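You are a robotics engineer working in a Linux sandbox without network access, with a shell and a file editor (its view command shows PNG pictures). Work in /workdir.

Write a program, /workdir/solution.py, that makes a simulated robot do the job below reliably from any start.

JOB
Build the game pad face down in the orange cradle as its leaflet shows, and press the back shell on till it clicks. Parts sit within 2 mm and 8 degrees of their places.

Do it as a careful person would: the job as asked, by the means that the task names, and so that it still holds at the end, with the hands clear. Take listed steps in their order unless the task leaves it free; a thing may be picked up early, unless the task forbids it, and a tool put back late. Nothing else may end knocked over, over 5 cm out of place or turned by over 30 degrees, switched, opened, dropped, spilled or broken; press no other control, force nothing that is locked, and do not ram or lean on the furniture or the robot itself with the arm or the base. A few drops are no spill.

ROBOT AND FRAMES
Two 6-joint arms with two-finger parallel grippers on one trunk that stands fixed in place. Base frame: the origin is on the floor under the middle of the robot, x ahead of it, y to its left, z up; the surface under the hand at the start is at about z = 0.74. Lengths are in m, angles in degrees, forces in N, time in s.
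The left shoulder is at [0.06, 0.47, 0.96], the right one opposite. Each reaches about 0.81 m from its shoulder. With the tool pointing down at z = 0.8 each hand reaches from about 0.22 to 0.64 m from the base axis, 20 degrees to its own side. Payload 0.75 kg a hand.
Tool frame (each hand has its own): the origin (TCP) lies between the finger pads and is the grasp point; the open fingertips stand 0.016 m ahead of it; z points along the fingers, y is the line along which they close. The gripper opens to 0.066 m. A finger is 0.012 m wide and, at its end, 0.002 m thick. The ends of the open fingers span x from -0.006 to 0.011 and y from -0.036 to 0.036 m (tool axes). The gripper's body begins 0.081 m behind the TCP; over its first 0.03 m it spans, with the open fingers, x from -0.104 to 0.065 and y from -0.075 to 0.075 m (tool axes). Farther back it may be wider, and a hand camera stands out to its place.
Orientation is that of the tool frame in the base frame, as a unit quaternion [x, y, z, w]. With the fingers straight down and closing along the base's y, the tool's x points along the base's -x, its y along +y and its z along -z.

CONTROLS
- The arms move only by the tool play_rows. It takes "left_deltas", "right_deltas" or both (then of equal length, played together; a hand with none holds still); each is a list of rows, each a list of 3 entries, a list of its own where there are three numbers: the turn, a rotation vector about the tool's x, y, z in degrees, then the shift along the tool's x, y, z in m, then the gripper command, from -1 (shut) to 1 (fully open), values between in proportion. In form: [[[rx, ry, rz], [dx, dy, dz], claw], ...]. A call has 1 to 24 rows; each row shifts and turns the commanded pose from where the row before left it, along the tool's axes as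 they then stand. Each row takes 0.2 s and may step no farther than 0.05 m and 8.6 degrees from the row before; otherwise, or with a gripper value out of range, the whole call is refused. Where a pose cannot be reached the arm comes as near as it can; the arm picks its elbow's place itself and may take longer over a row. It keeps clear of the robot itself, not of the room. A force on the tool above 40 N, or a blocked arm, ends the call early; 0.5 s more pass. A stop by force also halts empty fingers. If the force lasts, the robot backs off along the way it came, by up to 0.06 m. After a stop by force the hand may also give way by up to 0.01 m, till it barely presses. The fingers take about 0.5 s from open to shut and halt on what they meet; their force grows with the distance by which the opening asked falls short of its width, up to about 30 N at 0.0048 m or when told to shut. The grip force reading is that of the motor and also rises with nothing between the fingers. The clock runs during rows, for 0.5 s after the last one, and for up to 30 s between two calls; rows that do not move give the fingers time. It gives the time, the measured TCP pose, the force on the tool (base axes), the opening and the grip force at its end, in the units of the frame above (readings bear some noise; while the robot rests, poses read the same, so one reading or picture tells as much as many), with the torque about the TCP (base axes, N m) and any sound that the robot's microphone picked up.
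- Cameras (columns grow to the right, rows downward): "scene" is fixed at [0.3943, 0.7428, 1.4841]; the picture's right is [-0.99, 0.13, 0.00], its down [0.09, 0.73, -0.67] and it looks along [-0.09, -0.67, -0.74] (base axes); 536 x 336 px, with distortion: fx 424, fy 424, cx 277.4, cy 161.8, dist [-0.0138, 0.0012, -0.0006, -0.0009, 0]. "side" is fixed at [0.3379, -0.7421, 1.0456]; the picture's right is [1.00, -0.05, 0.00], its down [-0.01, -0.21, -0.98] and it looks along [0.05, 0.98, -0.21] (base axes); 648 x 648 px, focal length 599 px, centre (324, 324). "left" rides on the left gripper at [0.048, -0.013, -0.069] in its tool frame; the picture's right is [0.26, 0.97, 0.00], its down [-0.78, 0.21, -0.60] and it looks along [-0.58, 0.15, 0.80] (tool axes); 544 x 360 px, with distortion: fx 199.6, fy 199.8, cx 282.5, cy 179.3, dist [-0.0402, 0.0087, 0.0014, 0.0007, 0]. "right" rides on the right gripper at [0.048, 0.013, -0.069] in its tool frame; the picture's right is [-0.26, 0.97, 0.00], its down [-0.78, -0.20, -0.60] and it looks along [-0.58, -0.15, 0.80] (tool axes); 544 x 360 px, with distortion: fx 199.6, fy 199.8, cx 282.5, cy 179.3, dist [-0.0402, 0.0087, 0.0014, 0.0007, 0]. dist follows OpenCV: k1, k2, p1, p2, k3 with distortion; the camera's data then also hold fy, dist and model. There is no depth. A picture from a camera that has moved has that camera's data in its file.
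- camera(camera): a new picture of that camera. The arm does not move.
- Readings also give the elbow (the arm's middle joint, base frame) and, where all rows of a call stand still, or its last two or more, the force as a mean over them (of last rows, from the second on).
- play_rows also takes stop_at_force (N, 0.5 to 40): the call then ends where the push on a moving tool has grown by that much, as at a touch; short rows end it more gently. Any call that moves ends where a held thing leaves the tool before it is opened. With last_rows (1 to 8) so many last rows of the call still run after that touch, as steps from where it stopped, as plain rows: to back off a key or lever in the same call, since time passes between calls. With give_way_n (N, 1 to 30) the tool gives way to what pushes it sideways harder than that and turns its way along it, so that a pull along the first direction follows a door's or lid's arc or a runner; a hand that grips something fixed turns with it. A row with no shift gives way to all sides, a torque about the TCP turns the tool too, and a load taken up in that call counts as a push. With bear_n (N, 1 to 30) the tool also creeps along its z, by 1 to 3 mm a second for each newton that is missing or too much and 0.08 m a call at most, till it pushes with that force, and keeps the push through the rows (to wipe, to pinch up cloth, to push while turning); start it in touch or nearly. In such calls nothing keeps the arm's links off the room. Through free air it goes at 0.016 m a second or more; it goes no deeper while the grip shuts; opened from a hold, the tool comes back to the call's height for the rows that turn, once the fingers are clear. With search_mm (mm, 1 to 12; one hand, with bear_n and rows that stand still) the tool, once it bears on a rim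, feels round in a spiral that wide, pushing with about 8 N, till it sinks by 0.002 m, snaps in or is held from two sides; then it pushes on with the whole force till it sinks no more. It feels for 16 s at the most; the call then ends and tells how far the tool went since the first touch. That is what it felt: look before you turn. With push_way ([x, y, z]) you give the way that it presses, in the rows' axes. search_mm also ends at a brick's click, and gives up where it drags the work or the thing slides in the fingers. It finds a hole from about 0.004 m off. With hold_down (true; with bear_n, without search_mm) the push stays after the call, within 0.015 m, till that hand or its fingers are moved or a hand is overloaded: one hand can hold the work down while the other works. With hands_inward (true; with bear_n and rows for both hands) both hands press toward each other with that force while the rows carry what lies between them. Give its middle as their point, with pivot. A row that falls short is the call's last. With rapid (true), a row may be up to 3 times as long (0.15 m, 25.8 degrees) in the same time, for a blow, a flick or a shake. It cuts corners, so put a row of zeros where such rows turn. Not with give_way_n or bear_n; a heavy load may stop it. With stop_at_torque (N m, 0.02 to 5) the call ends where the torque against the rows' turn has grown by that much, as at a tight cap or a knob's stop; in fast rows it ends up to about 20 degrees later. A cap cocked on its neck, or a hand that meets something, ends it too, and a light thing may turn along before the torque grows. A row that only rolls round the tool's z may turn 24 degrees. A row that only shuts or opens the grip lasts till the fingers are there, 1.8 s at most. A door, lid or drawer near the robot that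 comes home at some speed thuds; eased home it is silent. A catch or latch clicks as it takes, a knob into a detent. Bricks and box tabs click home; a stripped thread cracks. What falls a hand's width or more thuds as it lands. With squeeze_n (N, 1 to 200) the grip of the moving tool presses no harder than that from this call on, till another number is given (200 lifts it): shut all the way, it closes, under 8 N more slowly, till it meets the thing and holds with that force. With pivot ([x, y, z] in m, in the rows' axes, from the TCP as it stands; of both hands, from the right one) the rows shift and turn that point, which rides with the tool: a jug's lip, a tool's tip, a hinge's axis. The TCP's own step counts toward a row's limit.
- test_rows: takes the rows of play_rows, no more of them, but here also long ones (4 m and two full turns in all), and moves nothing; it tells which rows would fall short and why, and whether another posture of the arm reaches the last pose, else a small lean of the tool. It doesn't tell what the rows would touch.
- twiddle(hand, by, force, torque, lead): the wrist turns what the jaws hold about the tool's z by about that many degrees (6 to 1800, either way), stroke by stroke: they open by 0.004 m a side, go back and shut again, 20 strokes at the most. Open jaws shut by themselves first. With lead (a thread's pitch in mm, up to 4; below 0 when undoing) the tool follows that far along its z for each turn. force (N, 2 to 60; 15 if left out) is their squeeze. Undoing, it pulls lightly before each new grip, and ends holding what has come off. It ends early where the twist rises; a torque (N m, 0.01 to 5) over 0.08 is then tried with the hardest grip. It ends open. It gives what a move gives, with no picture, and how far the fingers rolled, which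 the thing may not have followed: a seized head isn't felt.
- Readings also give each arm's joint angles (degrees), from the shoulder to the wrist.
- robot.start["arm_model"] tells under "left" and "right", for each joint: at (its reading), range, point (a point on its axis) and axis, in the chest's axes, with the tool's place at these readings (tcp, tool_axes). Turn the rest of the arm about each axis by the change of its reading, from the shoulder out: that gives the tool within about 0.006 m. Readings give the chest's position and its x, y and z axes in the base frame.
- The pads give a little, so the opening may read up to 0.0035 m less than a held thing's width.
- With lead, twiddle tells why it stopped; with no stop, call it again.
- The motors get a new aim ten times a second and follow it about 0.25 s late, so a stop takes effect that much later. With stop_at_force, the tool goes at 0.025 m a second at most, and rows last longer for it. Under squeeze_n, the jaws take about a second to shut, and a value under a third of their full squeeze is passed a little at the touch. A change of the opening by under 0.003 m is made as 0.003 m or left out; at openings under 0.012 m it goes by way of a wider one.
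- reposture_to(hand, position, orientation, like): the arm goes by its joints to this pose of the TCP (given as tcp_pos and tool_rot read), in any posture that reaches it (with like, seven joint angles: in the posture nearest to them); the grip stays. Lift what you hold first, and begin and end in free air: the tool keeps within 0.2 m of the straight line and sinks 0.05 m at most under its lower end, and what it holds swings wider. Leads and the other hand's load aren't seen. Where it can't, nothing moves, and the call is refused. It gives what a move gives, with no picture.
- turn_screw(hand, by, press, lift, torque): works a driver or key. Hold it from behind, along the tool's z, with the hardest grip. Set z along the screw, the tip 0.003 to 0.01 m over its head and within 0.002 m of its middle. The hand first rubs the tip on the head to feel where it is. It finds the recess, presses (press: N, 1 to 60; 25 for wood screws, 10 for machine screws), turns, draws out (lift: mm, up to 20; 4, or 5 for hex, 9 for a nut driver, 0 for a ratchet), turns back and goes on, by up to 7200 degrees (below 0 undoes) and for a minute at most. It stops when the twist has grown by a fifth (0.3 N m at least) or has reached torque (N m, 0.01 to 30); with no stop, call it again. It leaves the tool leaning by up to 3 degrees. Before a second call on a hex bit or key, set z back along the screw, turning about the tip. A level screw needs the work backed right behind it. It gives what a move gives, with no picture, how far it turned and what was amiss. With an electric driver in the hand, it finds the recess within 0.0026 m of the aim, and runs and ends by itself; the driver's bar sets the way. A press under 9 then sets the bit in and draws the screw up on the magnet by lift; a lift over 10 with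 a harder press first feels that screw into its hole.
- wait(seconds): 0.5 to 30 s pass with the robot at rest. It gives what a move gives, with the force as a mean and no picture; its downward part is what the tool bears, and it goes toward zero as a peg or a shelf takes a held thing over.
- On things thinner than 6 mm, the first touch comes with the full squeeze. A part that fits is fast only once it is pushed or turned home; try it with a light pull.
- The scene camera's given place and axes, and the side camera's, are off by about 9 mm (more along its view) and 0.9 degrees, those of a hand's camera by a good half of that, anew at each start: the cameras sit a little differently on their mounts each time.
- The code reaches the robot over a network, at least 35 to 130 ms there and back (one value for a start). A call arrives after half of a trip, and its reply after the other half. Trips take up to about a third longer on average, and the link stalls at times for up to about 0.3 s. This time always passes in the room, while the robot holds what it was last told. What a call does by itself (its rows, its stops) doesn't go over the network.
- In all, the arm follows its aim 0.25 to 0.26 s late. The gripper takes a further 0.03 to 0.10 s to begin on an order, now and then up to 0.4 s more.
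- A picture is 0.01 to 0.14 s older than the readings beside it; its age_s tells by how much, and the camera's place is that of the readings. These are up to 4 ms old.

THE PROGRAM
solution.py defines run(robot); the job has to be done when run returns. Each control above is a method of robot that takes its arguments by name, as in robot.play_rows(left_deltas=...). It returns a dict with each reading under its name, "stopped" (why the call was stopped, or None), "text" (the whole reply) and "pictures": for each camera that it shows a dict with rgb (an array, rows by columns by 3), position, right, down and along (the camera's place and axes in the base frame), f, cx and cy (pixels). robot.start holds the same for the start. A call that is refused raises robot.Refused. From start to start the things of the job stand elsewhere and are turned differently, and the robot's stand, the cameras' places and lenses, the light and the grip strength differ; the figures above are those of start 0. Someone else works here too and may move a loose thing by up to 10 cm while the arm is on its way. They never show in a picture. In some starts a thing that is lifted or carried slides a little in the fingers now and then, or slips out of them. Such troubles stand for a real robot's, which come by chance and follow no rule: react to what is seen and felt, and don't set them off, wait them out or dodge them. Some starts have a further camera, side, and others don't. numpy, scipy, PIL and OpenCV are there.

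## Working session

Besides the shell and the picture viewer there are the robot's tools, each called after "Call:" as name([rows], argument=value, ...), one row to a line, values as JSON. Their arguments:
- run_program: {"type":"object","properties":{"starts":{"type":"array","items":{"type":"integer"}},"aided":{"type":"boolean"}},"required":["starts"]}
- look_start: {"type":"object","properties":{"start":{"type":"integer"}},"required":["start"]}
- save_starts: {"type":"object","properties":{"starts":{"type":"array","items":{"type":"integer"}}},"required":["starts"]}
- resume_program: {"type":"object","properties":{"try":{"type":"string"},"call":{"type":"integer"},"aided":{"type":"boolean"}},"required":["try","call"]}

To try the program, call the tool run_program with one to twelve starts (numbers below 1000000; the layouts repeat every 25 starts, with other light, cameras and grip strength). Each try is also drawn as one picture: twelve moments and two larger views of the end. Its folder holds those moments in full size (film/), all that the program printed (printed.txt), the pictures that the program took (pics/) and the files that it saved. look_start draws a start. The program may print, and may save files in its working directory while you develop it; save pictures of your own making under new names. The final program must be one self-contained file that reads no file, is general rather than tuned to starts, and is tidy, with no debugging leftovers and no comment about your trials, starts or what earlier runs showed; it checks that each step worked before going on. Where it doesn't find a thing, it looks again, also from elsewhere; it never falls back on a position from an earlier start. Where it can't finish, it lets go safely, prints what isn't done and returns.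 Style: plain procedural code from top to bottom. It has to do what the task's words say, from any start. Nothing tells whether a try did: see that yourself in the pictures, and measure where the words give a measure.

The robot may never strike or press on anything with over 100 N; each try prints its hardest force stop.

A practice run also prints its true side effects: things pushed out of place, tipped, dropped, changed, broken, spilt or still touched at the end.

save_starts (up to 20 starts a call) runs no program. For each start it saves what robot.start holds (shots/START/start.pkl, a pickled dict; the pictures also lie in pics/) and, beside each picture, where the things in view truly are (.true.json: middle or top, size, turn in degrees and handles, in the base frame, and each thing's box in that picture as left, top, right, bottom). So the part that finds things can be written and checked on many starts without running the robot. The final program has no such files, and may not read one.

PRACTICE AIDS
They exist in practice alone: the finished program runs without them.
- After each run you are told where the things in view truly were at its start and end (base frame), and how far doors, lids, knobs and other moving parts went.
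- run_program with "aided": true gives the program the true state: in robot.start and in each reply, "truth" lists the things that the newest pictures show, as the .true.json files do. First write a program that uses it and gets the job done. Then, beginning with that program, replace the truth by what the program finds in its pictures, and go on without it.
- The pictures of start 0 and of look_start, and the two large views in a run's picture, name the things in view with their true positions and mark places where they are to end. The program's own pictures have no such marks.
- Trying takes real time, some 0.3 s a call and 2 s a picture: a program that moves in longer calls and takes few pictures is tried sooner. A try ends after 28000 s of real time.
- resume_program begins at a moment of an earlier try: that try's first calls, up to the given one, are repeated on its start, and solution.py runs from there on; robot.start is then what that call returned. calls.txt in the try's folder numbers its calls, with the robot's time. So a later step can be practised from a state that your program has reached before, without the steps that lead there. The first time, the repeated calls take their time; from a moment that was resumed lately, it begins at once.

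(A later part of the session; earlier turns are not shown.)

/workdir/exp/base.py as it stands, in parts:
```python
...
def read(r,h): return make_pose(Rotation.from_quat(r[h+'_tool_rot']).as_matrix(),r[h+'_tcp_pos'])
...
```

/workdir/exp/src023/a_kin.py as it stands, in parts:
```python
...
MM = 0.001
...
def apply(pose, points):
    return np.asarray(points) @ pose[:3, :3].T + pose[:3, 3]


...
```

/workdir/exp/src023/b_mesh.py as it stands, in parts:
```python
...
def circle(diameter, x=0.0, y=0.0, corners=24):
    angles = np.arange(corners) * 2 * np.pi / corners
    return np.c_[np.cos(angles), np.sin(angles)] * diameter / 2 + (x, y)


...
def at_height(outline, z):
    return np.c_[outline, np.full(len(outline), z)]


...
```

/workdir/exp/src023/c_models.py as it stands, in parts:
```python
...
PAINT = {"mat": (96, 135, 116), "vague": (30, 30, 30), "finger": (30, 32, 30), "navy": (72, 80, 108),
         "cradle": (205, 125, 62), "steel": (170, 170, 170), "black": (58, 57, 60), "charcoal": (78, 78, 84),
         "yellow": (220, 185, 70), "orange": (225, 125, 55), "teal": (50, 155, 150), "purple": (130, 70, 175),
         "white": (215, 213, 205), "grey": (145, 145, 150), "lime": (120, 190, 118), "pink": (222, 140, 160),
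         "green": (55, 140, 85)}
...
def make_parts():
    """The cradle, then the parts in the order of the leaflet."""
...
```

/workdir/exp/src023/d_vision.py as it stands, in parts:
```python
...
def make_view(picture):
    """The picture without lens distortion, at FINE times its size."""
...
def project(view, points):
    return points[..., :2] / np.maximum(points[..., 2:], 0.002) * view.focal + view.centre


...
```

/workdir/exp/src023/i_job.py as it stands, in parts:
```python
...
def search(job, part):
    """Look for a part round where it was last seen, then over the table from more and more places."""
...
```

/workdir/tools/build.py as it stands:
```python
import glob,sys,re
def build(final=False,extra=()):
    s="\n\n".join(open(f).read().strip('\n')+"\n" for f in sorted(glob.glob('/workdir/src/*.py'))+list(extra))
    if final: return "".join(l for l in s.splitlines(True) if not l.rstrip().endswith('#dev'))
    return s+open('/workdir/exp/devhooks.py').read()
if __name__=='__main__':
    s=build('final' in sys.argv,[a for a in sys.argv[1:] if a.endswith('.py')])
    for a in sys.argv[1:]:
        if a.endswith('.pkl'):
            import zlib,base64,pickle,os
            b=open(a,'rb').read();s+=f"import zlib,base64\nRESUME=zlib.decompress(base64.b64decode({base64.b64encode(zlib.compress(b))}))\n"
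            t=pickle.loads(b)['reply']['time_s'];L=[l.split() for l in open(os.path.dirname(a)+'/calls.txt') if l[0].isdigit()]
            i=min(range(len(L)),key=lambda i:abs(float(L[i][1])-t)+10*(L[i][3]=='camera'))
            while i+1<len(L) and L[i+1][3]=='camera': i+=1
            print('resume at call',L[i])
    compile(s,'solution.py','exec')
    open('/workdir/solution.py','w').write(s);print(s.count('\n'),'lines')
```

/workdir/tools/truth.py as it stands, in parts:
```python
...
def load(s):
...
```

```bash
cd /workdir && cat src/g_moving.py src/h_plan.py
```

```text
# ---------------------------------------------------------------- what the hands must keep clear of

STAND_FRONT, STAND_TOP = 0.175, 0.835


def hand_points(opening):
    """Points on the fingers and on the gripper's body, with its cameras, in the tool's frame."""
    points = [[(x, y, -73) for x in (-35, 0, 35) for y in np.linspace(-78, 78, 7)],
              [(x, y, z) for x, z in ((66, -73), (52, -62), (-70, -84), (-110, -88), (-110, -150), (0, -200))
               for y in (-25, 0, 25)]]
    for side in (1, -1):
        rings = [at_height(*level) for level in finger_levels(opening, side)]
        rings += [rings[-1] + share * (rings[-2] - rings[-1]) for share in (0.1, 0.2, 0.35, 0.5, 0.75)]
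        points += rings + [(ring + np.roll(ring, 1, axis=0))[::2] / 2 for ring in rings]
    return np.vstack(points) * MM


def cells(points):
    return tuple(np.clip(np.rint((points[:, :2] - MAP_CORNER) / MM), 0, MAP_SIZE - 1).astype(int).T)


def height_map(job, without=None):
    """How high the robot's stand and the known parts reach over each square millimetre."""
    heights = np.full(MAP_SIZE, TABLE_Z, np.float32)
    heights[:int((STAND_FRONT - MAP_CORNER[0]) / MM)] = STAND_TOP
    lens = SimpleNamespace(focal=10 / MM, centre=np.array([110, 110]))
    for part in job.parts:
        if part.pose is not None and part is not without:
            row, column = np.clip(np.ravel(cells(where(part)[None, :3, 3])), 110, MAP_SIZE - 110)
            above = shift(*(MAP_CORNER + (row * MM, column * MM)), TABLE_Z + 10) @ rot("z", -90) @ DOWN
            near = render(lens, [(TARGET, part.mesh, inverse(above) @ where(part))], np.zeros(2), (220, 220)).near
            window = heights[row - 110:row + 110, column - 110:column + 110]
            np.maximum(window, TABLE_Z + 10 - 1 / np.maximum(near, 0.1), out=window)
    return heights


def widened(heights, millimetres):
    return cv2.dilate(heights, np.ones((2 * millimetres + 1,) * 2, np.uint8))


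def clearance(heights, points):
    return float(np.min(points[:, 2] - heights[cells(points)]))


# ---------------------------------------------------------------- moving the arms

# A joint stays put until its command leads it by sag + friction. Per joint (degrees): a constant, the sag per
# load, the friction, and the friction per load. These are refined with every move. GIVE: how soft each one is.
LEAD = np.array([[0, 0, 0.22, 0], [0, -1.2, 0.2, 0.5], [0, -1.2, 0.15, 0.4],
                 [0, -8, 0.17, 0], [0, -8, 0.2, 0], [0, 0, 0.27, 0]], float)
LEAD_DOUBT = np.array([[0.05, 0, 0.1, 0], [0.2, 0.3, 0.1, 0.2], [0.2, 0.4, 0.1, 0.2],
                       [0.2, 6, 0.1, 2], [0.2, 6, 0.1, 2], [0.1, 0, 0.1, 0]])
GIVE = np.array([1, 1, 1, 5, 5, 5])
COMMAND_SCATTER = twist_scale(0.17, 0.5)
PARK = {"left": shift(0.3, 0.42, 1.0) @ DOWN, "right": shift(0.3, -0.42, 1.0) @ DOWN}


class Dropped(Exception):
    """The held part has slipped out of the fingers."""


def read_pose(reply, hand):
    return make_pose(Rotation.from_quat(reply[hand + "_tool_rot"]).as_matrix(), reply[hand + "_tcp_pos"])


def take_readings(job, reply):
    job.reply = reply
    for arm in job.arms:
        arm_moved(job, arm, joints_for(arm.hand, read_pose(reply, arm.hand)))
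        arm.opening = reply[arm.hand + "_gripper_width"]


def row_between(start, end, claw):
    step = to_twist(inverse(start) @ end)
    return [np.degrees(step[:3]).round(2).tolist(), step[3:].round(4).tolist(), claw]


def play(job, arm, poses, **options):
    """Take the arm's command through these poses. False if the robot cut the move short."""
    rows = []
    for pose in poses:
        while True:
            step = to_twist(inverse(arm.command) @ pose)
            pieces = np.ceil(max(np.degrees(norm(step[:3])) / 8.5, norm(step[3:]) / 0.049, 1))
            rows.append(row_between(np.eye(4), from_twist(step / pieces), arm.claw))
            arm.command = arm.command @ from_twist(np.r_[np.radians(rows[-1][0]), rows[-1][1]])
            if pieces == 1:
                break
    for first in range(0, len(rows), 24):
        take_readings(job, job.robot.play_rows(**{arm.hand + "_deltas": rows[first:first + 24]}, **options))
        cut_short = job.reply["stopped"] or "out of reach" in job.reply["text"]
        if cut_short:
            note("STOP", job.reply["stopped"])  #dev
            arm.command, arm.in_step = forward(arm.hand, arm.q + friction(arm, arm.q)[0]), False
            break
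    if load_of(job, arm) and (arm.opening < 0.004 or "left the tool" in job.reply["text"]):
        raise Dropped
    return not cut_short


def friction(arm, q):
    """For each joint the lead of the command at which it hangs slack, and the further lead at which it moves."""
    loads = gravity_loads(q)
    return arm.lead[:, 0] + arm.lead[:, 1] * loads, np.maximum(arm.lead[:, 2] + arm.lead[:, 3] * np.abs(loads), 0.05)


def joint_slopes(arm, q):
    return slopes_of(lambda angles: forward(arm.hand, angles), q)


def learn_friction(arm, ways):
    """Refine the arm's leads from where it has come to rest, its joints having last turned these ways (-1 to 1)."""
    loads = gravity_loads(arm.q)
    terms = (np.eye(6)[..., None] * np.c_[np.ones(6), loads, ways, ways * np.abs(loads)]).reshape(6, -1)
    scatter = np.linalg.inv(joint_slopes(arm, arm.q)) * COMMAND_SCATTER
    noise = scatter @ scatter.T + np.diag((0.04 + friction(arm, arm.q)[1] * (1.08 - np.abs(ways))) ** 2)
    arm.lead_doubt[::4, ::4] += np.eye(6) * (0.01 + 0.01 * min(norm(arm.q - arm.learnt_at), 10)) ** 2
    shared = arm.lead_doubt @ terms.T
    gain = shared @ np.linalg.inv(terms @ shared + noise)
    miss = joints_for(arm.hand, arm.command) - arm.q - terms @ arm.lead.ravel()
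    note_lead(arm, ways, miss)  #dev
    arm.lead += (gain @ miss).reshape(6, 4) / max(1, np.abs(miss).max())
    arm.lead_doubt -= gain @ shared.T
    arm.learnt_at = arm.q


def get_in_step(job, arm):
    """In free air, give the arm an absolute command, so that the program knows what it is aiming at."""
    pose = forward(arm.hand, arm.q + friction(arm, arm.q)[0])
    try:
        take_readings(job, job.robot.reposture_to(hand=arm.hand, position=pose[:3, 3].tolist(),
                                                  orientation=Rotation.from_matrix(pose[:3, :3]).as_quat().tolist()))
    except job.robot.Refused:
        return
    arm.command, arm.in_step = pose, True


def claw_for(opening):
    return float(np.clip(opening / 0.033 - 1, -1, 1))


def set_jaws(job, arm, opening, squeeze=200):
    arm.claw = claw_for(opening)
    play(job, arm, [arm.command], squeeze_n=squeeze)


def route(job, arm, goal, margin):
    """Tool poses, a row apart, that lead to the goal with this margin over everything on the way."""
    load, start = load_of(job, arm), where(arm)
    heights, points = widened(height_map(job, load), 12), hand_points(arm.opening)
    if load:
        points = np.vstack([points, apply(load.pose, np.vstack([load.mesh.start, load.mesh.middle]))])
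    angles = np.linspace(joints_for(arm.hand, start), joints_for(arm.hand, goal), 41)
    wrists = np.linspace(apply(start, (0, 0, -HAND_LENGTH)), apply(goal, (0, 0, -HAND_LENGTH)), 41)
    poses = [make_pose(forward(arm.hand, q)[:3, :3], wrist) @ shift(0, 0, HAND_LENGTH) for q, wrist in zip(angles, wrists)]
    places = np.array([pose[:2, 3] for pose in poses])
    needed = np.array([max(0, margin - clearance(heights, apply(pose, points))) for pose in poses])
    lifts = np.max(needed - 0.5 * np.linalg.norm(places - places[:, None], axis=2), axis=1)
    poses = ([shift(0, 0, lift) @ start for lift in np.arange(0, lifts[0], 0.002)]
             + [shift(0, 0, lift) @ pose for lift, pose in zip(lifts, poses)]
             + [shift(0, 0, lift) @ goal for lift in np.arange(0, lifts[-1], 0.002)[::-1]])
    effort = np.cumsum([0] + [max(angle_between(a, b) / 7.5, norm(a[:3, 3] - b[:3, 3]) / 0.035, 1e-6)
                              for a, b in zip(poses, poses[1:])])
    pace = np.cumsum([0.25, 0.6] + [1] * int(np.ceil(max(effort[-1] - 1.7, 0))) + [0.6, 0.25])
    stops = np.minimum(np.interp(pace / pace[-1] * effort[-1], effort, np.arange(len(poses))), len(poses) - 1.000001)
    return [poses[int(stop)] @ from_twist(stop % 1 * to_twist(inverse(poses[int(stop)]) @ poses[int(stop) + 1]))
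            for stop in stops]


def travel(job, arm, goal):
    """Move through free air to a tool pose, after parking the other arm. False if it doesn't get there."""
    for other in job.arms:
        if other is not arm and not other.parked and goal is not PARK[arm.hand]:
            travel(job, other, PARK[other.hand])
    for margin in (0.02, 0.045):
        if not arm.in_step:
            low = clearance(height_map(job, load_of(job, arm)), apply(where(arm), hand_points(arm.opening)))
            if low < 0.04:
                play(job, arm, [shift(0, 0, lift) @ arm.command for lift in (0.01, 0.025, 0.04)])
            get_in_step(job, arm)
        path = np.array([arm.q] + [motor_angles(arm, pose) for pose in route(job, arm, goal, margin)])
        commands = []
        for q, step in zip(path[1:], np.diff(path, axis=0)):
            slack, band = friction(arm, q)
            commands.append(forward(arm.hand, q + slack + band * np.tanh(step / 0.05)))
        arrived = play(job, arm, commands + commands[-1:])
        arm.parked = arrived and goal is PARK[arm.hand]
        if arrived:
            learn_friction(arm, np.tanh((path[-1] - path[-2]) / 0.3))
            return True
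    return False


def make_gauge(frame, degrees, millimetres):
    """Matrix that gives a twist of the tool a length over 1 where this frame in it strays by more than these."""
    return adjoint(inverse(frame)) / twist_scale(degrees, millimetres)[:, None]


def nudge(job, arm, goal, touching=False):
    """One short, straight move. Gives how far (mm) the fingertips have stayed above the goal."""
    wanted = motor_angles(arm, goal)
    slopes, (slack, band), step = joint_slopes(arm, wanted), friction(arm, wanted), wanted - arm.q
    length = max(norm(slopes[3:] @ step) / 0.012, np.degrees(norm(slopes[:3] @ step)) / 4)
    shares = np.sin(np.linspace(0, np.pi / 2, int(1.5 * length) + 2)) if length > 0.25 else [1]
    ways = np.tanh(1.5 * step / np.linalg.norm(np.linalg.inv(slopes) * COMMAND_SCATTER, axis=1))
    play(job, arm, [forward(arm.hand, wanted + slack + ways * band + (share - 1) * step) for share in shares])
    short = (apply(where(arm), FINGERTIP) - apply(goal, FINGERTIP))[2] / MM
    if arm.in_step and not touching and short < 2:
        learn_friction(arm, ways)
    note("  nudge", step, "miss", (apply(where(arm), FINGERTIP) - apply(goal, FINGERTIP)) * 1e3)  #dev
    return short


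def settle(job, arm, goal, gauge, tries):
    """Nudge the tool until it is at the goal, as near as the gauge asks. False if something holds it up."""
    held_up = 0
    for done in range(tries):
        if norm(gauge @ to_twist(inverse(goal) @ where(arm))) < 1 + 0.5 * done / tries:
            break
        held_up = held_up + 1 if nudge(job, arm, goal) > 2.5 else 0
        if held_up == 2 or not arm.in_step:
            return False
    return True


def rub(job, arm, goal):
    """Slide toward a tool pose while pressing down lightly and swinging from side to side."""
    fall = -(where(arm)[:3, :3] @ joint_slopes(arm, arm.q)[3:])[2]
    press, (slack, band) = GIVE * fall * 2.5 * MM / (GIVE * fall @ fall), friction(arm, arm.q)
    path = np.linspace(arm.q, motor_angles(arm, goal), 9)
    path[1::2, 0] += np.degrees(1.7 * MM / norm(goal[:2, 3] - SHOULDER[arm.hand][:2])) * np.array([1, -1, 1, -1])
    ways, commands = np.sign(press), []
    for q, step in zip(path[1:], np.diff(path, axis=0)):
        ways = np.clip(ways + step / 0.01, -1, 1)
        commands.append(forward(arm.hand, q + slack + press + band * ways))
    play(job, arm, commands)

# ---------------------------------------------------------------- choosing a hand and a grasp

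LEANS = (0, 10, -10, 19, -19, 27, -27, 34, -34, 40, -40, 46, -46)
TOPPLED_LEANS = LEANS + tuple(range(54, 307, 14))
WIDEST, TAKING_GAPE, LEAVING_GAPE = 0.066, 0.008, 0.0035
RELAY_COST = 3


def tip_height(pose, opening=0.0):
    """Height of the lowest corner of the fingertips."""
    return float(apply(pose, at_height(box(2 * FINGERTIP[0], opening, FINGERTIP[0]), FINGERTIP[2]))[:, 2].min())


def is_toppled(part):
    return part.kind == "key" and tilt_of(where(part)) > 30


def grasps_of(part):
    """Ways to hold a part: the tool's pose in its frame, the width gripped, and the costs of holding and seating."""
    grasps = []
    for (x, y, z, turn, width), lean in product(part.grips, TOPPLED_LEANS if is_toppled(part) else LEANS):
        off_centre = (x / 35) ** 2 + ((y - part.grips[0][1]) / 12) ** 2 * (turn % 180 == 90)
        pose = (shift(x * MM, y * MM, z * MM) @ rot("z", turn) @ rot("y", lean) @ DOWN
                @ shift(*((0, 0, part.bite * MM) - FINGERTIP)))
        hidden_stem = (part.name == "direction key") * min(max(lean + 10, 0) / 7, 3)
        grasps.append(SimpleNamespace(
            pose=shift(0, 0, max(0, part.floor * MM - tip_height(pose))) @ pose, width=width * MM, cost=off_centre,
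            seating_cost=hidden_stem + (wrap(lean) / (29 if part.kind == "key" else 34)) ** 4))
    return grasps


def obstacles(job, part):
    """Height maps: of what is known, of that with a slope round it, and of a heap on all but the bare mat."""
    stumps = cv2.morphologyEx(np.uint8(job.stumps), cv2.MORPH_OPEN, np.ones((3, 3), np.uint8))
    known = np.maximum(height_map(job, part), np.float32(TABLE_Z + STUMP_HEIGHT * stumps))
    unknown = ~job.bare & (widened(height_map(job), 5) < TABLE_Z + MM)
    depth = cv2.distanceTransform(np.uint8(unknown), cv2.DIST_L2, 3)
    sloped = np.max([widened(known, reach) - 1.2 * MM * (reach - 1) for reach in range(1, 6)], axis=0)
    return widened(known - 2 * MM * (known < TABLE_Z + MM), 1), sloped, widened(TABLE_Z + np.minimum(2 * MM * depth, 0.2), 4)


def strain(arm, pose, points, maps):
    """How near a tool pose comes to the arm's limits and to obstacles; infinite if it can't be taken."""
    q = joints_for(arm.hand, pose)
    room = np.minimum(np.minimum(q, q - arm.errors[:6]) - JOINT_LOW, JOINT_HIGH - q + arm.errors[:6])
    if room.min() < 0:
        return np.inf
    points = apply(pose, points)
    hard, near, heap = (-clearance(heights, points) - 2 * MM for heights in maps)
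    stand = np.hypot(*np.maximum(points[:, ::2] - (STAND_FRONT, STAND_TOP), 0).T).min()
    if hard > 0.01 or stand < 0.004:
        return np.inf
    return float(np.maximum(0, 1 - room / (10, 10, 35, 50, 25, 15)) ** 2 @ (1, 1, 5, 1, 2, 1) + max(0, 5 - stand / 0.003)
                 + (tilt_of(DOWN @ pose) / 40) ** 2 + (hard > 0) * (12 + 3 * hard / MM) + np.clip(near / 0.003 + 0.7, 0, 2.5) + np.clip(heap / 0.01, 0, 3))


def bad_luck(job, pose):
    """A cost for a tool pose that is like those at which a look or a grasp has failed."""
    return sum(3 * np.exp(-(angle_between(pose, failed) / 30) ** 2 - (norm((pose - failed)[:3, 3]) / 0.015) ** 2)
               for failed in job.failed)


def alike_turns(part):
    return [rot("z", turn) for turn in np.arange(part.turns) * 360 / part.turns]


def strains_at(job, part, pose, grasps, gape, maps):
    """Strain of each arm, with each grasp, at each of the part's equivalent turns."""
    turned = [pose @ turn for turn in alike_turns(part)]
    points = {width: hand_points(min(width + gape, WIDEST)) for width in {grasp.width for grasp in grasps}}
    strains = np.array([[[strain(arm, at @ grasp.pose, points[grasp.width], maps) for at in turned] for grasp in grasps]
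                        for arm in job.arms])
    for hand, choice, turn in np.argwhere(strains < 12):
        strains[hand, choice, turn] += bad_luck(job, turned[turn] @ grasps[choice].pose)
    return strains


def base_of(job, part):
    return job.cradle if part is job.shell else job.shell


def footprint(job, part):
    """The cells of the map that come free when a part is lifted. Under pads and the board there may be rests."""
    own = (height_map(job) > TABLE_Z + MM) & (height_map(job, part) < TABLE_Z + MM)
    return grow(own, 2 * FREE_MARGIN + 2) & (part.kind in ("shell", "lid", "key")) & (part.parent is None)


def free_spots(job, part, yaws):
    """Poses on the bare mat with room for a part and the fingers round it."""
    others = height_map(job, part) > TABLE_Z + MM
    free = (job.free | footprint(job, part)) & ~grow(others, FREE_MARGIN)
    room = (cv2.distanceTransform(np.uint8(free), cv2.DIST_L2, 3) + FREE_MARGIN) * MM
    spine = np.outer(np.linspace(-0.5, 0.5, 9), (abs(part.size[0] - part.size[1]), 0, 0))
    spots = [shift(x, y, TABLE_Z) @ rot("z", yaw)
             for x, y, yaw in product(np.arange(0.24, 0.58, 0.012), np.arange(-0.3, 0.3, 0.012), yaws)]
    return [spot for spot in spots if room[cells(apply(spot, spine))].min() > part.size[1] / 2 + 0.013]


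def relay_spots(job, part, seat, hands):
    """Some different poses on the mat, in easy reach of these hands, at which to take a new hold of a part."""
    extras = range(0, 360, 60) if is_toppled(part) else (0, 45, -45, 90) if part.turns <= 2 else (0,)
    start, chosen = middle_of(part), []
    for spot in sorted(free_spots(job, part, [yaw_of(seat) + extra for extra in extras]),
                       key=lambda spot: 0.1 * norm(spot[:2, 3] - start[:2])
                       + max(abs(norm(spot[:2, 3] - SHOULDER[hand][:2]) - 0.5) for hand in hands)):
        if len(chosen) < 18 and all(norm((spot - other)[:3, 3]) > 0.035 or angle_between(spot, other) > 1 for other in chosen):
            chosen.append(spot)
    return chosen + [spot @ laid_down(part, rot("x", 100)) for spot in chosen if is_toppled(part)]


def make_plan(job, part):
    """The hand and grasp that take a part to its seat or, if no one grasp does that well, to a spot in between."""
    grasps, maps, start = grasps_of(part), obstacles(job, part), where(part)
    seat = where(base_of(job, part)) @ shift(0, 0, part.let_go * MM) @ part.seat
    taking = strains_at(job, part, start, grasps, TAKING_GAPE, maps)
    for hand, choice, turn in np.argwhere(taking < np.inf):
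        arm, pose = job.arms[hand], start @ rot("z", turn * 360 / part.turns) @ grasps[choice].pose
        taking[hand, choice, turn] += 0.3 * arm.parked + 0.5 * np.sqrt(angle_between(where(arm), pose) / 180)
    seating = strains_at(job, part, seat, grasps, LEAVING_GAPE, maps).min(axis=2)
    holding = np.array([grasp.cost for grasp in grasps])
    first, last = taking.min(axis=2) + holding, seating + [grasp.seating_cost for grasp in grasps]
    best, best_spot, easiest = first + last, None, (last + holding).min()
    if best.min() > first.min() + easiest + RELAY_COST + 0.5:
        for spot in relay_spots(job, part, seat, [HANDS[costs.min(axis=1).argmin()] for costs in (first, last)]):
            between = strains_at(job, part, spot, grasps, TAKING_GAPE, maps).min(axis=2)
            onward = (between + last + holding).min() if tilt_of(spot) < 1 else easiest + 4 * RELAY_COST
            costs = first + between + onward + RELAY_COST
            if costs.min() < best.min():
                best, best_spot = costs, spot
    if best.min() == np.inf:
        return None
    hand, choice = np.unravel_index(best.argmin(), best.shape)
    grasp, turn = grasps[choice], alike_turns(part)[taking[hand, choice].argmin()]
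    note("plan", part.name, HANDS[hand], part.grips[choice * len(part.grips) // len(grasps)], "lean", TOPPLED_LEANS[choice % (len(grasps) // len(part.grips))], "tilt", round(tilt_of(start)), "cost", best.min(), "spot", None if best_spot is None else (best_spot[:2, 3], round(tilt_of(best_spot))), "q", joints_for(HANDS[hand], start @ turn @ grasp.pose).round())  #dev
    return SimpleNamespace(arm=job.arms[hand], grasp=turn @ grasp.pose, width=grasp.width, spot=best_spot, start=start,
                           strain=seating[hand, choice])
```

```bash
cd /workdir && cat tools/off.py tools/see.py exp/devhooks.py exp/drops.py tools/ed.py; ls runs | tail -30; df -h /workdir | tail -1
```

```text
import sys,pickle,time,json,glob
sys.path.insert(0,'/workdir/tools')
import build as _b, truth as _t
_src=_b.build();open('/tmp/sol.py','w').write(_src)
exec(compile(_src,'/tmp/sol.py','exec'))
DEV.replay=True
def overlay(view,bodies,owner=None,margin=20,gam=.7):
    c,s=window_for(view,bodies,owner,margin) if owner is not None else (np.zeros(2,int),view.size)
    z=4 if s.max()<150 else 2 if s.max()<400 else 1
    d=render(view,bodies,c,s,z);im=np.clip(cut_out(view,c,s),0,255)
    im=cv2.resize((255*(im/255)**gam).astype('u1'),None,fx=z,fy=z,interpolation=cv2.INTER_CUBIC)
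    n=d.normal[d.face];pa=d.paint[d.face];e=np.zeros(d.face.shape,bool)
    e[1:]|=(np.abs(n[1:]-n[:-1]).sum(2)>.62)|(pa[1:]!=pa[:-1])|(np.abs(d.near[1:]-d.near[:-1])>.3);e[:,1:]|=(np.abs(n[:,1:]-n[:,:-1]).sum(2)>.62)|(pa[:,1:]!=pa[:,:-1])|(np.abs(d.near[:,1:]-d.near[:,:-1])>.3)
    im[e]=im[e]*.45+np.array([255,0,0])*.55
    return im[:,:,::-1].copy()
def sheet(ims,out,cols,w,labels=None):
    h=int(w*np.median([i.shape[0]/i.shape[1] for i in ims]));o=[]
    for n,i in enumerate(ims):
        k=min(w/i.shape[1],h/i.shape[0]);i=cv2.resize(i,None,fx=k,fy=k,interpolation=cv2.INTER_AREA if k<1 else cv2.INTER_LINEAR)[:h,:w]
        o.append(np.pad(i,((0,h-i.shape[0]),(0,w-i.shape[1]),(0,0))))
        if labels: cv2.putText(o[-1],str(labels[n]),(2,12),0,.42,(0,255,255),1)
    while len(o)%cols:o.append(o[0]*0)
    cv2.imwrite(out,np.vstack([np.hstack(o[i:i+cols]) for i in range(0,len(o),cols)]))
class Stop(BaseException): pass
class Replay:
    class Refused(Exception): pass
    def __init__(s,d,upto=10**9):
        s.L=pickle.load(open(glob.glob(f'/workdir/runs/{d}*/log.pkl')[0] if '_' not in d else f'/workdir/runs/{d}/log.pkl','rb'));s.start=s.L['start'];s.i=0;s.upto=upto
        globals()['RESUME']=s.L.get('resume')
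        DEV.calls.clear();DEV.notes.clear();DEV.fits.clear();DEV.leads.clear()
    def __getattr__(s,name):
        def f(**kw):
            if s.i>=min(s.upto,len(s.L['calls'])): raise Stop('end')
            n,k,r=s.L['calls'][s.i];s.i+=1
            if n!=name: raise Stop(f'diverged at {s.i}: {n} vs {name}')
            if isinstance(r,str): raise s.Refused(r)
            r=dict(r)
            if r.get('pictures'): r['pictures']={k:{**p,'rgb':cv2.imdecode(p['rgb'],1)} for k,p in r['pictures'].items()}
            return r
        return f
def replay(d,upto=10**9):
    try: run(Replay(d,upto))
    except Stop as e:
        if 'end' not in str(e): print(e)
    return DEV.job
# see.py RUN out cols width item... ; item = call[:name[:mode]]  mode: r raw, p prior, f fit (default), add m<N> for margin
exec(open('/workdir/tools/off.py').read())
d,out,cols,w=sys.argv[1],sys.argv[2],int(sys.argv[3]),int(sys.argv[4])
L=pickle.load(open(glob.glob(f'/workdir/runs/{d}*/log.pkl')[0] if '_' not in d else f'/workdir/runs/{d}/log.pkl','rb'))
P={p.name:p for p in make_parts()};ims=[];lab=[]
for it in sys.argv[5:]:
    a=it.split(':');c=int(a[0]);name=a[1].replace('_',' ') if len(a)>1 else '';mode=a[2] if len(a)>2 else 'f'
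    while L['calls'][c-1][0]!='camera': c+=1
    pic=dict(next(iter(L['calls'][c-1][2]['pictures'].values())));pic['rgb']=cv2.imdecode(pic['rgb'],1);v=make_view(pic)
    F=[f for f in L['fits'] if f['call']==c and name and name in f['name']]
    gam=.5 if 'g' in mode else .7
    if not F: ims.append((255*(np.clip(v.image,0,255)/255)**gam).astype('u1')[:,:,::-1].copy());lab.append(str(c));continue
    f=max(F,key=lambda f:f['fit']['quality']) if 'p' not in mode else F[0]
    B=[(0,P[f['name']].mesh,f['prior'] if 'p' in mode else f['fit']['pose']),(FINGERS,finger_mesh(f['opening']),f['eye'])]+[(1,P[n].mesh,f['world']@T) for n,T in f['others'].items() if n!=f['name']]
    m=int(mode.split('m')[1]) if 'm' in mode else 24
    if 'r' in mode:
        cc,s=window_for(v,B,0,m);ims.append(cv2.resize((255*(np.clip(cut_out(v,cc,s),0,255)/255)**gam).astype('u1')[:,:,::-1],None,fx=3,fy=3,interpolation=cv2.INTER_CUBIC))
    else: ims.append(overlay(v,B,0,m,gam))
    lab.append(f"{c} {f['name'][:12]} s{f['fit']['share']:.2f}")
sheet(ims,out,cols,w,lab)


import pickle as _pickle, time as _time, os as _os, traceback as _tb
np.set_printoptions(precision=2, suppress=True, linewidth=200)
DEV = SimpleNamespace(calls=[], notes=[], leads=[], fits=[], replay=False, hook=None, job=None)
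_U = np.array([57.296] * 3 + [1e3] * 3)
def note(*a):
    s = f"[{len(DEV.calls)}] " + " ".join(f"{x:.2f}" if isinstance(x, (float, np.floating)) else str(x) for x in a)
    DEV.notes.append(s)
def note_fit(what, job, view, part, fit, pose):
    if DEV.hook: DEV.hook(what, job, view, part, fit, pose)
    if fit is None: return note("  " + what, part.name, "none")
    note("  " + what, part.name, f"s{fit.share:.2f} q{fit.quality:.2f} n{fit.count} t{fit.tint:.2f} d{norm(fit.pose[:3, 3]):.2f}", to_twist(inverse(pose) @ fit.pose) * _U)
    DEV.fits.append(dict(call=len(DEV.calls), what=what, name=part.name, hand=view.arm.hand, q=view.arm.q, eye=view.arm.eye, held=getattr(load_of(job, view.arm), 'name', None), fit=vars(fit), prior=pose, opening=view.arm.opening, gains=view.arm.gains, world=world_in(view), others={p.name: where(p) for p in job.parts if p.pose is not None}))
def note_lead(arm, step, miss):
    DEV.leads.append((arm.hand, arm.q, joints_for(arm.hand, arm.command), step, miss, len(DEV.calls)))
RESUME = None
def _truth(part):
    n = {'circuit board': 'pad circuit board'}.get(part.name, 'menu key' if 'menu key' in part.name else 'pad button' if part.name.endswith('button') else part.name)
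    T = [t for t in (DEV.calls[-1][2].get('truth') or []) if t['name'] == n] if DEV.calls and not isinstance(DEV.calls[-1][2], str) else []
    return min(T, key=lambda t: norm(t['centre'] - where(part)[:3, 3])) if T and part.pose is not None else None
def truth_of(part):
    t = _truth(part)
    return f"TRUE {[round(x * 1e3) for x in t['centre']]} y{t['yaw']:.0f} t{t['tilt']}" if t else ""
def true_done(part):
    t = _truth(part)
    return bool(t) and t['foot_top_z'][0] < .7535 + (part.seat[2, 3] if part.kind != 'shell' else 0) and t['tilt'] < 8 and t['foot_top_z'][0] > .745
def checkpoint(job, part):
    note("=====", part.name, "t", job.reply["time_s"])
    if not DEV.replay:
        d = dict(vars(job)); d.pop("robot"); d["reply"] = dict(job.reply); d["bare"] = np.packbits(job.bare)
        _pickle.dump(d, open(f"ck_{job.parts.index(part) if 0 else [p.name for p in job.parts].index(part.name)}.pkl", "wb"))
def resumed(robot):
    if RESUME is None: return None
    d = _pickle.loads(RESUME); d["bare"] = np.unpackbits(d["bare"]).reshape(MAP_SIZE) > 0
    DEV.job = SimpleNamespace(robot=robot, **d)
    for p, n in zip(DEV.job.parts, make_parts()):
        for k, v in vars(n).items():
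            if k in KINDS[n.kind] or k == "grips" or not hasattr(p, k) or k == "mesh" and p.kind != "shell": setattr(p, k, v)
        if not hasattr(p.mesh, "light"): p.mesh.light = 1.0
    if not hasattr(DEV.job, "riders"): DEV.job.riders = []
    return DEV.job
_begin, _look_round = begin, look_round
def begin(robot):
    DEV.job = resumed(robot) or _begin(robot)
    return DEV.job
def look_round(job):
    return RESUME is not None or _look_round(job)
class _Rec:
    def __init__(s, robot): s.r = robot; s.start = robot.start; s.Refused = robot.Refused
    def __getattr__(s, name):
        def f(**kw):
            try: r = getattr(s.r, name)(**kw)
            except s.r.Refused as e:
                DEV.calls.append((name, kw, str(e))); note("REFUSED", name, e); raise
            c = dict(r)
            if c.get('pictures'): c['pictures'] = {k: {**p, 'rgb': cv2.imencode('.png', p['rgb'])[1]} for k, p in c['pictures'].items()}
            DEV.calls.append((name, kw, c))
            odd = [l for l in r.get('text', '').split('\n') if name != 'camera' and 'every row' not in l and not l.startswith(('time_s', 'left', 'right', 'chest', 'stops so far'))]
            if odd: note("TEXT", name, " | ".join(odd)[:300])
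            return r
        return f
_run = run
def run(robot):
    t = _time.time(); c = _time.process_time()
    try: _run(_Rec(robot))
    except Exception:
        note(_tb.format_exc()); raise
    finally:
        if not DEV.replay:
            note("real", _time.time() - t, "cpu", _time.process_time() - c)
            open('notes.txt', 'w').write("\n".join(DEV.notes) + "\n")
            _pickle.dump(dict(start=dict(robot.start), calls=DEV.calls, leads=DEV.leads, fits=DEV.fits, resume=RESUME), open('log.pkl', 'wb'))
_play, _travel = play, travel
_D = SimpleNamespace(dropped=set(), inside=False, rng=None)
def travel(job, arm, goal):
    _D.inside = True
    try: return _travel(job, arm, goal)
    finally: _D.inside = False
def play(job, arm, poses, **options):
    load = load_of(job, arm)
    if _D.rng is None: _D.rng = np.random.default_rng(int(job.robot.start["pictures"]["left"]["rgb"].sum()))
    if _D.inside and load and len(poses) > 5 and load.name not in _D.dropped:
        _D.dropped.add(load.name)
        if _D.rng.random() < 0.55:
            k = int(_D.rng.integers(2, len(poses) - 2))
            rows = []
            for i, pose in enumerate(poses[:k + 2]):
                rows.append(row_between(arm.command, pose, arm.claw if i < k else claw_for(arm.opening + 0.008)))
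                n = np.linalg.norm(rows[-1][0]); rows[-1][0] = (np.array(rows[-1][0]) * min(1, 8.5 / (n + 1e-9))).tolist()
                arm.command = arm.command @ from_twist(np.r_[np.radians(rows[-1][0]), rows[-1][1]])
            for first in range(0, len(rows), 24):
                take_readings(job, job.robot.play_rows(**{arm.hand + "_deltas": rows[first:first + 24]}))
            note("FORCED DROP", load.name, where(load)[:3, 3] * 1e3)
            arm.in_step = False
            _play(job, arm, [arm.command])
            raise Dropped
    return _play(job, arm, poses, **options)
def assemble(job):
    while still_to_do(job):
        part = still_to_do(job)[0]
        if not part.tries: checkpoint(job, part)
        part.tries += 1
        if part.tries > 8 or not search(job, part):
            note("GAVE UP", part.name); print("gave up", part.name)
            if part is job.shell: return
            part.done = True
            continue
        advance(job, part)
def sub(path, *pairs):
    path='/workdir/'+path;s=open(path).read()
    for a,b in zip(pairs[::2],pairs[1::2]):
        assert a in s, (path,a)
        s=s.replace(a,b)
    open(path,'w').write(s)
def put(path, name, new):
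    "replace the top-level function of that name"
    import re
    path='/workdir/'+path;s=open(path).read();a=s.index('\ndef '+name+'(')+1;m=re.compile(r'\n\n\n(?=\S)').search(s,a);b=m.end() if m else len(s)
    open(path,'w').write(s[:a]+(new.strip('\n')+'\n\n\n' if new else '')+s[b:])
020_start116
020_start117
020_start118
020_start119
020_start120
020_start121
020_start122
020_start123
020_start124
021_start100
021_start102
021_start103
021_start104
021_start108
021_start116
021_start117
021_start121
021_start124
021_start143
021_start145
021_start147
022_start102
023_start100
023_start102
023_start103
023_start104
023_start116
023_start117
023_start121
023_start147
/dev/vda        252G  7.5G   74G  10% /
```

```bash
cd /workdir && export OMP_NUM_THREADS=1 OPENBLAS_NUM_THREADS=1; bash tools/n.sh 023_start102 228 246 nudge 220; bash tools/n.sh 023_start121 312 326 nudge 220; cat tools/n.sh
```

```text
[228] track front shell s0.93 q0.65 n1021 t0.02 d0.16 [0.19 -0.04 0.21 0.35 0.12 -0.17]
[228] track orange button s1.00 q0.75 n79 t0.02 d0.17 [-1. 0.76 -1.5 0.94 0.85 2.3]
[228] RESULT orange button True [0.18 0.17 -0.16 0.08 -0.11 0.32] TRUE [473, -10, 755] y-80 t0
[228] ===== teal button t 351.30
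[228] plan teal button right (0, 0, 13.4, 0, 15) lean 27 tilt 0 cost 2.90 spot None q [39. 62. 48. 9. 43. 162.]
[230] recognise teal button s1.00 q0.33 n70 t0.01 d0.14 [0.05 -0.07 11.19 -0.19 0.84 0.81]
[230] recognise teal button s1.00 q0.33 n70 t0.01 d0.14 [0.05 -0.07 11.19 -0.19 0.84 0.81]
[230] plan teal button right (0, 0, 13.4, 0, 15) lean 27 tilt 0 cost 3.15 spot None q [38. 64. 45. 14. 47. 149.]
[233] track teal button s1.00 q0.29 n68 t0.00 d0.14 [0.04 0.03 -9.03 -0.09 -0.2 0.44]
[233] plan teal button right (0, 0, 13.4, 0, 15) lean 27 tilt 0 cost 2.94 spot None q [38. 64. 46. 13. 46. 151.]
[235] track teal button s1.00 q0.96 n90 t0.01 d0.11 [0.3 -0.01 -0.23 0.16 -0.68 3.36]
[237] closed 13.70 of 15.00 force 28.70 [-5.7, -4.3, 2.2]
[239] track front shell s0.84 q0.58 n153 t0.03 d0.16 [-0.34 -0.13 -0. -0.11 1.53 0.97]
[239] track teal button s0.84 q0.82 n21 t0.02 d0.11 [-0.3 -0.76 -0.3 0.08 0.42 0.13]
[240] FORCED DROP teal button [468.71 -30.2 780.71]
[241] LOST teal button TRUE [473, -10, 755] y-80 t0
[312] recognise white button s0.87 q0.67 n100 t0.01 d0.16 [0.44 -0.16 0.98 -0.69 -1.72 2.1]
[312] recognise white button s0.87 q0.67 n100 t0.01 d0.16 [0.44 -0.16 0.98 -0.69 -1.72 2.1]
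[312] plan white button right (0, 0, 13.4, 0, 15) lean 27 tilt 0 cost 3.45 spot None q [36. 64. 44. -9. 46. -160.]
[315] track white button s1.00 q0.49 n61 t0.01 d0.15 [0.01 -0.07 -10.75 -0.03 0.09 0.68]
[315] plan white button right (0, 0, 13.4, 0, 15) lean 27 tilt 0 cost 3.46 spot None q [36. 65. 44. -10. 46. -158.]
[317] track white button s1.00 q0.94 n71 t0.01 d0.12 [0.19 -0.09 4.23 0.29 -0.46 2.75]
[319] closed 13.80 of 15.00 force 33.50 [-6.6, -4.7, 1.7]
[321] track front shell s0.92 q0.74 n280 t0.04 d0.17 [0.36 0. -0.06 0.31 1.16 0.45]
[321] track white button s0.89 q0.76 n34 t0.01 d0.11 [0.49 -0.43 0.05 0.35 -0.03 2.21]
[322] FORCED DROP white button [495.34 -9.09 782.61]
[323] LOST white button TRUE [507, -28, 765] y-25 t105
#!/bin/bash
# n.sh RUN_startS from to [grep -vE pattern]
awk -F'[][]' -v a=$2 -v b=$3 '$2>=a && $2<=b' /workdir/runs/$1/notes.txt | grep -vE "${4:-^$}" | tr -s ' ' | sed 's/\[ /[/g; s/ \]/]/g' | cut -c1-${5:-170}
```

```bash
cd /workdir && export OMP_NUM_THREADS=1 OPENBLAS_NUM_THREADS=1; bash tools/n.sh 023_start102 242 256 nudge 220; bash tools/n.sh 023_start121 324 336 nudge 220
```

```text
[247] track front shell s0.89 q0.60 n929 t0.02 d0.16 [0.1 -0.07 0.26 0.42 -0.12 -0.2]
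[247] track teal button s0.77 q0.44 n17 t0.02 d0.17 [6.69 -8.52 0.71 -0.58 0.22 -1.33]
[247] RESULT teal button True [0.62 -0.78 -0.13 -0.03 -0.06 0.51] TRUE [473, -10, 755] y-80 t0
[247] ===== white button t 373.60
[247] plan white button left (0, 0, 13.4, 0, 15) lean 19 tilt 0 cost 1.12 spot None q [-44. 42. 88. -15. 65. -38.]
[250] recognise white button s0.88 q0.45 n63 t0.01 d0.16 [-0.03 -0.09 11.27 -0.93 1.11 0.66]
[250] recognise white button s0.88 q0.45 n63 t0.01 d0.16 [-0.03 -0.09 11.27 -0.93 1.11 0.66]
[250] plan white button left (0, 0, 13.4, 0, 15) lean 19 tilt 0 cost 0.81 spot None q [-44. 42. 88. -16. 64. -40.]
[253] track white button s1.00 q0.37 n59 t0.03 d0.15 [0.01 -0. -11.54 -0.05 0.48 0.5]
[253] plan white button left (0, 0, 13.4, 0, 15) lean 19 tilt 0 cost 0.71 spot None q [-44. 42. 88. -15. 64. -39.]
[255] track white button s1.00 q0.43 n74 t0.01 d0.12 [0.02 0. -11.04 0.18 0.1 1.12]
[329] track front shell s0.89 q0.61 n887 t0.02 d0.16 [-0.05 -0.13 0.16 0.45 -0.41 -0.36]
[329] track white button s0.69 q0.50 n24 t0.01 d0.19 [-0.26 -8.78 0.53 -0.6 -0.21 -1.41]
[329] RESULT white button True [0.15 -0.54 0.24 -0.1 -0.04 0.9] TRUE [507, -28, 765] y-25 t105
[329] ===== purple button t 551.60
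[329] plan purple button right (0, 0, 13.4, 0, 15) lean -19 tilt 0 cost 0.91 spot None q [50. 35. 102. 16. 58. -144.]
[331] recognise purple button s0.96 q0.60 n108 t0.01 d0.16 [0.18 -0.1 -0.28 0.54 -0.63 1.09]
[331] recognise purple button s0.96 q0.60 n108 t0.01 d0.16 [0.18 -0.1 -0.28 0.54 -0.63 1.09]
[331] plan purple button right (0, 0, 13.4, 0, 15) lean -19 tilt 0 cost 0.68 spot None q [50. 35. 102. 16. 58. -144.]
[334] track purple button s0.94 q0.66 n82 t0.01 d0.15 [0.45 -0.05 3.17 0.29 -0.48 1.02]
[334] plan purple button right (0, 0, 13.4, 0, 15) lean -19 tilt 0 cost 0.71 spot None q [50. 35. 101. 16. 59. -145.]
[336] track purple button s1.00 q0.62 n100 t0.02 d0.12 [0.26 0.16 1.02 1.07 -0.18 1.4]
```

```bash
cd /workdir && export OMP_NUM_THREADS=1 OPENBLAS_NUM_THREADS=1; python tools/see.py 023_start102 v/a.png 4 350 247:teal_button:rm40 247:teal_button:m40 228:orange_button:rm40 228:orange_button:m40; python tools/see.py 023_start121 v/b.png 2 350 329:white_button:rm40 329:white_button:m40; python - <<'E'
import cv2,numpy as np
a=cv2.imread('/workdir/v/a.png');b=cv2.imread('/workdir/v/b.png')
b=np.pad(b,((0,0),(0,a.shape[1]-b.shape[1]),(0,0)));cv2.imwrite('/workdir/v/a.png',np.vstack([a,b]))
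E
grep -h -B1 "RESULT" runs/021_*/notes.txt runs/020_*/notes.txt | grep -v RESULT | grep -E "key|button" | grep -v pad | awk '{for(i=1;i<=NF;i++) if($i ~ /^s[01]\./) print $3, $i, $(i+1), $(i+2)}' | sort -k2 | head -40
```

```text
first s0.24 q0.11 n22
second s0.73 q0.61 n49
direction s0.83 q0.43 n103
direction s0.85 q0.48 n120
direction s0.88 q0.57 n109
direction s0.88 q0.68 n136
direction s0.89 q0.70 n111
second s0.90 q0.73 n61
direction s0.92 q0.66 n126
direction s0.92 q0.71 n93
direction s0.93 q0.68 n143
direction s0.93 q0.72 n137
direction s0.94 q0.58 n103
orange s0.94 q0.65 n64
direction s0.94 q0.71 n116
orange s0.95 q0.64 n56
direction s0.95 q0.68 n116
direction s0.95 q0.68 n124
direction s0.95 q0.73 n121
second s0.95 q0.79 n58
direction s0.95 q0.80 n126
first s0.95 q0.83 n58
orange s0.96 q0.65 n50
orange s0.96 q0.69 n49
teal s0.96 q0.74 n79
second s0.96 q0.75 n100
direction s0.96 q0.79 n144
second s0.97 q0.64 n65
direction s0.97 q0.68 n118
direction s0.97 q0.75 n153
white s0.97 q0.75 n67
purple s0.97 q0.78 n64
white s0.97 q0.86 n56
teal s0.98 q0.67 n59
teal s0.98 q0.68 n58
purple s0.98 q0.68 n62
first s0.98 q0.69 n64
orange s0.98 q0.70 n63
purple s0.98 q0.75 n61
purple s0.98 q0.76 n60
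```

View /workdir/v/a.png

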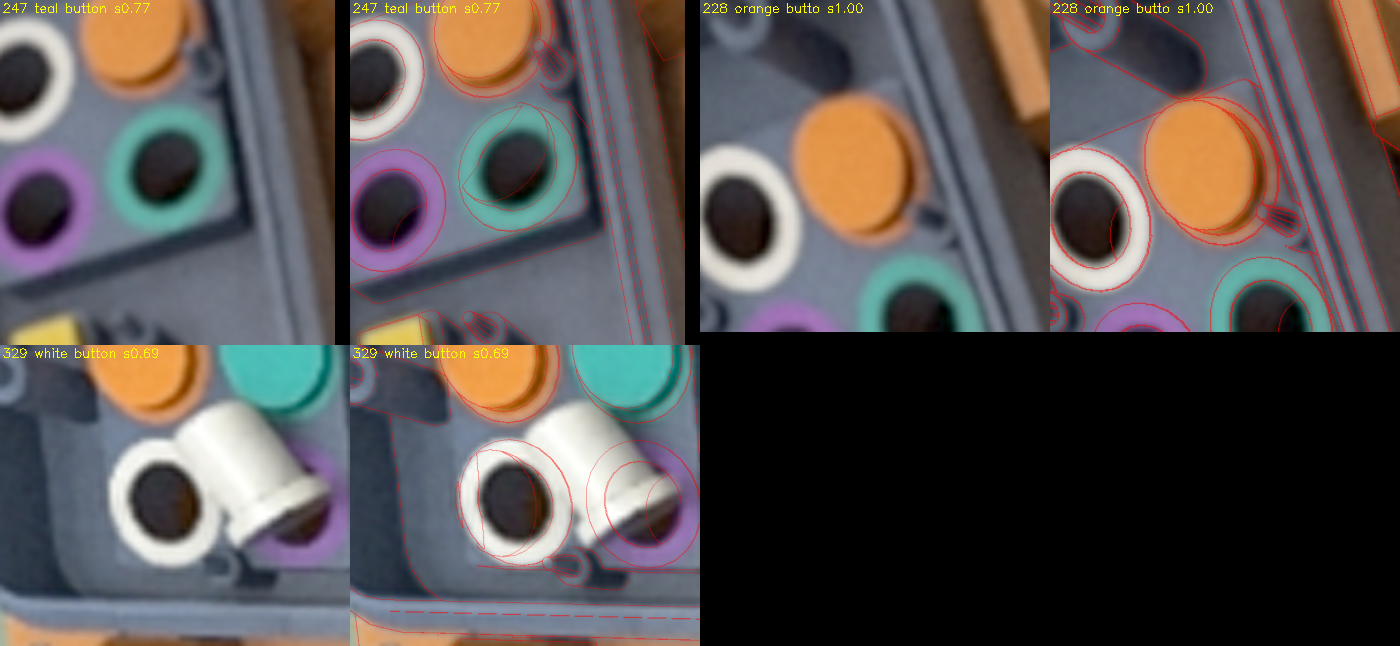

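```bash
cd /workdir && export OMP_NUM_THREADS=1 OPENBLAS_NUM_THREADS=1; cat > /tmp/cs.py <<'E'
import glob,re,collections
import numpy as np
size={'front shell':168,'menu key':15,'direction key':30,'button':15,'menu contact pad':36,'contact pad':38,'circuit board':153,'back shell':168}
R=collections.defaultdict(list)
for f in sorted(glob.glob('/workdir/runs/0[12][0-9]_*/notes.txt')):
    if f.split('/')[3][:3]<'019': continue
    L=open(f).read().split('\n')
    for a,b in zip(L,L[1:]):
        if 'RESULT' in b and ' True ' in b:
            m=re.search(r'track (.*) s([\d.]+) q([\d.]+) n(\d+) t([\d.]+) d([\d.]+)',a)
            if not m: continue
            k=next(k for k in size if m[1].endswith(k))
            R[k].append((round(int(m[4])/(size[k]*.4/float(m[6])),2),float(m[2]),f.split('/')[3],a.split()[0]))
for k,v in R.items(): print(k,len(v),sorted(v)[:5],np.median([x[0] for x in v]))
E
python /tmp/cs.py
```

```text
front shell 52 [(1.24, 0.8, '023_start147', '[802]'), (1.92, 0.85, '023_start102', '[445]'), (1.92, 0.86, '023_start121', '[1015]'), (2.1, 0.79, '023_start147', '[157]'), (2.27, 0.9, '023_start116', '[954]')] 2.635
menu key 71 [(1.1, 1.0, '021_start104', '[83]'), (1.1, 1.0, '021_start117', '[73]'), (1.12, 1.0, '019_start7', '[104]'), (1.18, 1.0, '021_start103', '[88]'), (1.2, 1.0, '021_start108', '[71]')] 1.71
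direction key 34 [(1.29, 0.83, '020_start119', '[148]'), (1.29, 0.83, '023_start147', '[291]'), (1.35, 0.86, '023_start102', '[181]'), (1.36, 0.88, '021_start147', '[152]'), (1.38, 0.91, '019_start7', '[127]')] 1.61
button 136 [(0.48, 0.77, '023_start102', '[247]'), (0.76, 0.69, '023_start121', '[329]'), (1.23, 0.96, '021_start117', '[167]'), (1.28, 0.98, '021_start121', '[244]'), (1.39, 1.0, '021_start108', '[225]')] 1.73
menu contact pad 33 [(2.56, 0.94, '020_start119', '[278]'), (2.62, 0.91, '023_start121', '[813]'), (2.63, 0.96, '023_start147', '[578]'), (2.64, 0.98, '021_start124', '[339]'), (2.68, 0.95, '020_start113', '[255]')] 3.04
contact pad 62 [(2.84, 0.85, '021_start147', '[350]'), (2.89, 0.82, '020_start122', '[361]'), (2.97, 0.86, '019_start10', '[325]'), (3.0, 0.86, '021_start100', '[316]'), (3.03, 0.89, '021_start124', '[362]')] 3.685
circuit board 29 [(1.12, 0.86, '021_start143', '[392]'), (1.12, 0.91, '020_start115', '[353]'), (1.13, 0.89, '019_start9', '[530]'), (1.14, 0.84, '020_start119', '[415]'), (1.17, 0.87, '019_start7', '[375]')] 1.51
back shell 29 [(0.77, 1.0, '020_start115', '[374]'), (0.83, 0.9, '020_start118', '[397]'), (0.83, 1.0, '020_start113', '[352]'), (0.84, 1.0, '021_start100', '[361]'), (0.94, 0.88, '021_start103', '[389]')] 1.21
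```

```bash
cd /workdir && export OMP_NUM_THREADS=1 OPENBLAS_NUM_THREADS=1; cat > /tmp/cs2.py <<'E'
exec(open('/workdir/tools/off.py').read())
import re,collections
P={p.name:p for p in make_parts()};R=collections.defaultdict(list)
for f in sorted(glob.glob('/workdir/runs/02[013]_*/notes.txt')):
    N=[(int(l[1:l.index(']')]),re.search('RESULT (.*) True',l)[1]) for l in open(f) if 'RESULT' in l and ' True ' in l]
    L=pickle.load(open(f.replace('notes.txt','log.pkl'),'rb'))
    for c,name in N:
        if P[name].kind!='key': continue
        F=[x for x in L['fits'] if x['call']==c and x['name']==name][-1]
        pic=dict(next(iter(L['calls'][c-1][2]['pictures'].values())));pic['rgb']=cv2.imdecode(pic['rgb'],1);v=make_view(pic)
        px=project(v,apply(F['prior'],at_height(circle(5),P[name].size[2]/MM)*MM))
        col=np.median(cv2.remap(v.image,np.float32([px]),None,cv2.INTER_LINEAR)[0],axis=0)*F['gains']
        R[P[name].paint].append((round(float(col.sum()/sum(PAINT[P[name].paint])),2),f.split('/')[3],c))
for k,v in R.items(): print(k,len(v),sorted(v)[:4],max(v))
E
python /tmp/cs2.py
```

```text
yellow 55 [(0.46, '023_start147', 136), (0.5, '020_start117', 79), (0.54, '020_start122', 96), (0.56, '021_start147', 127)] (1.26, '020_start123', 122)
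black 26 [(0.56, '020_start118', 125), (0.57, '020_start124', 187), (0.58, '023_start147', 291), (0.61, '021_start124', 183)] (0.96, '020_start120', 140)
orange 27 [(0.64, '020_start116', 174), (0.65, '021_start103', 166), (0.65, '021_start147', 182), (0.66, '021_start116', 160)] (1.15, '021_start143', 161)
teal 26 [(0.21, '023_start102', 247), (0.6, '021_start108', 177), (0.66, '020_start113', 170), (0.66, '021_start100', 179)] (1.34, '020_start114', 190)
white 26 [(0.11, '023_start121', 329), (0.67, '021_start147', 252), (0.7, '020_start120', 234), (0.82, '021_start145', 256)] (1.17, '021_start124', 261)
purple 25 [(0.53, '023_start147', 532), (0.73, '021_start147', 277), (0.74, '020_start114', 241), (0.75, '020_start122', 281)] (1.38, '023_start104', 426)
```

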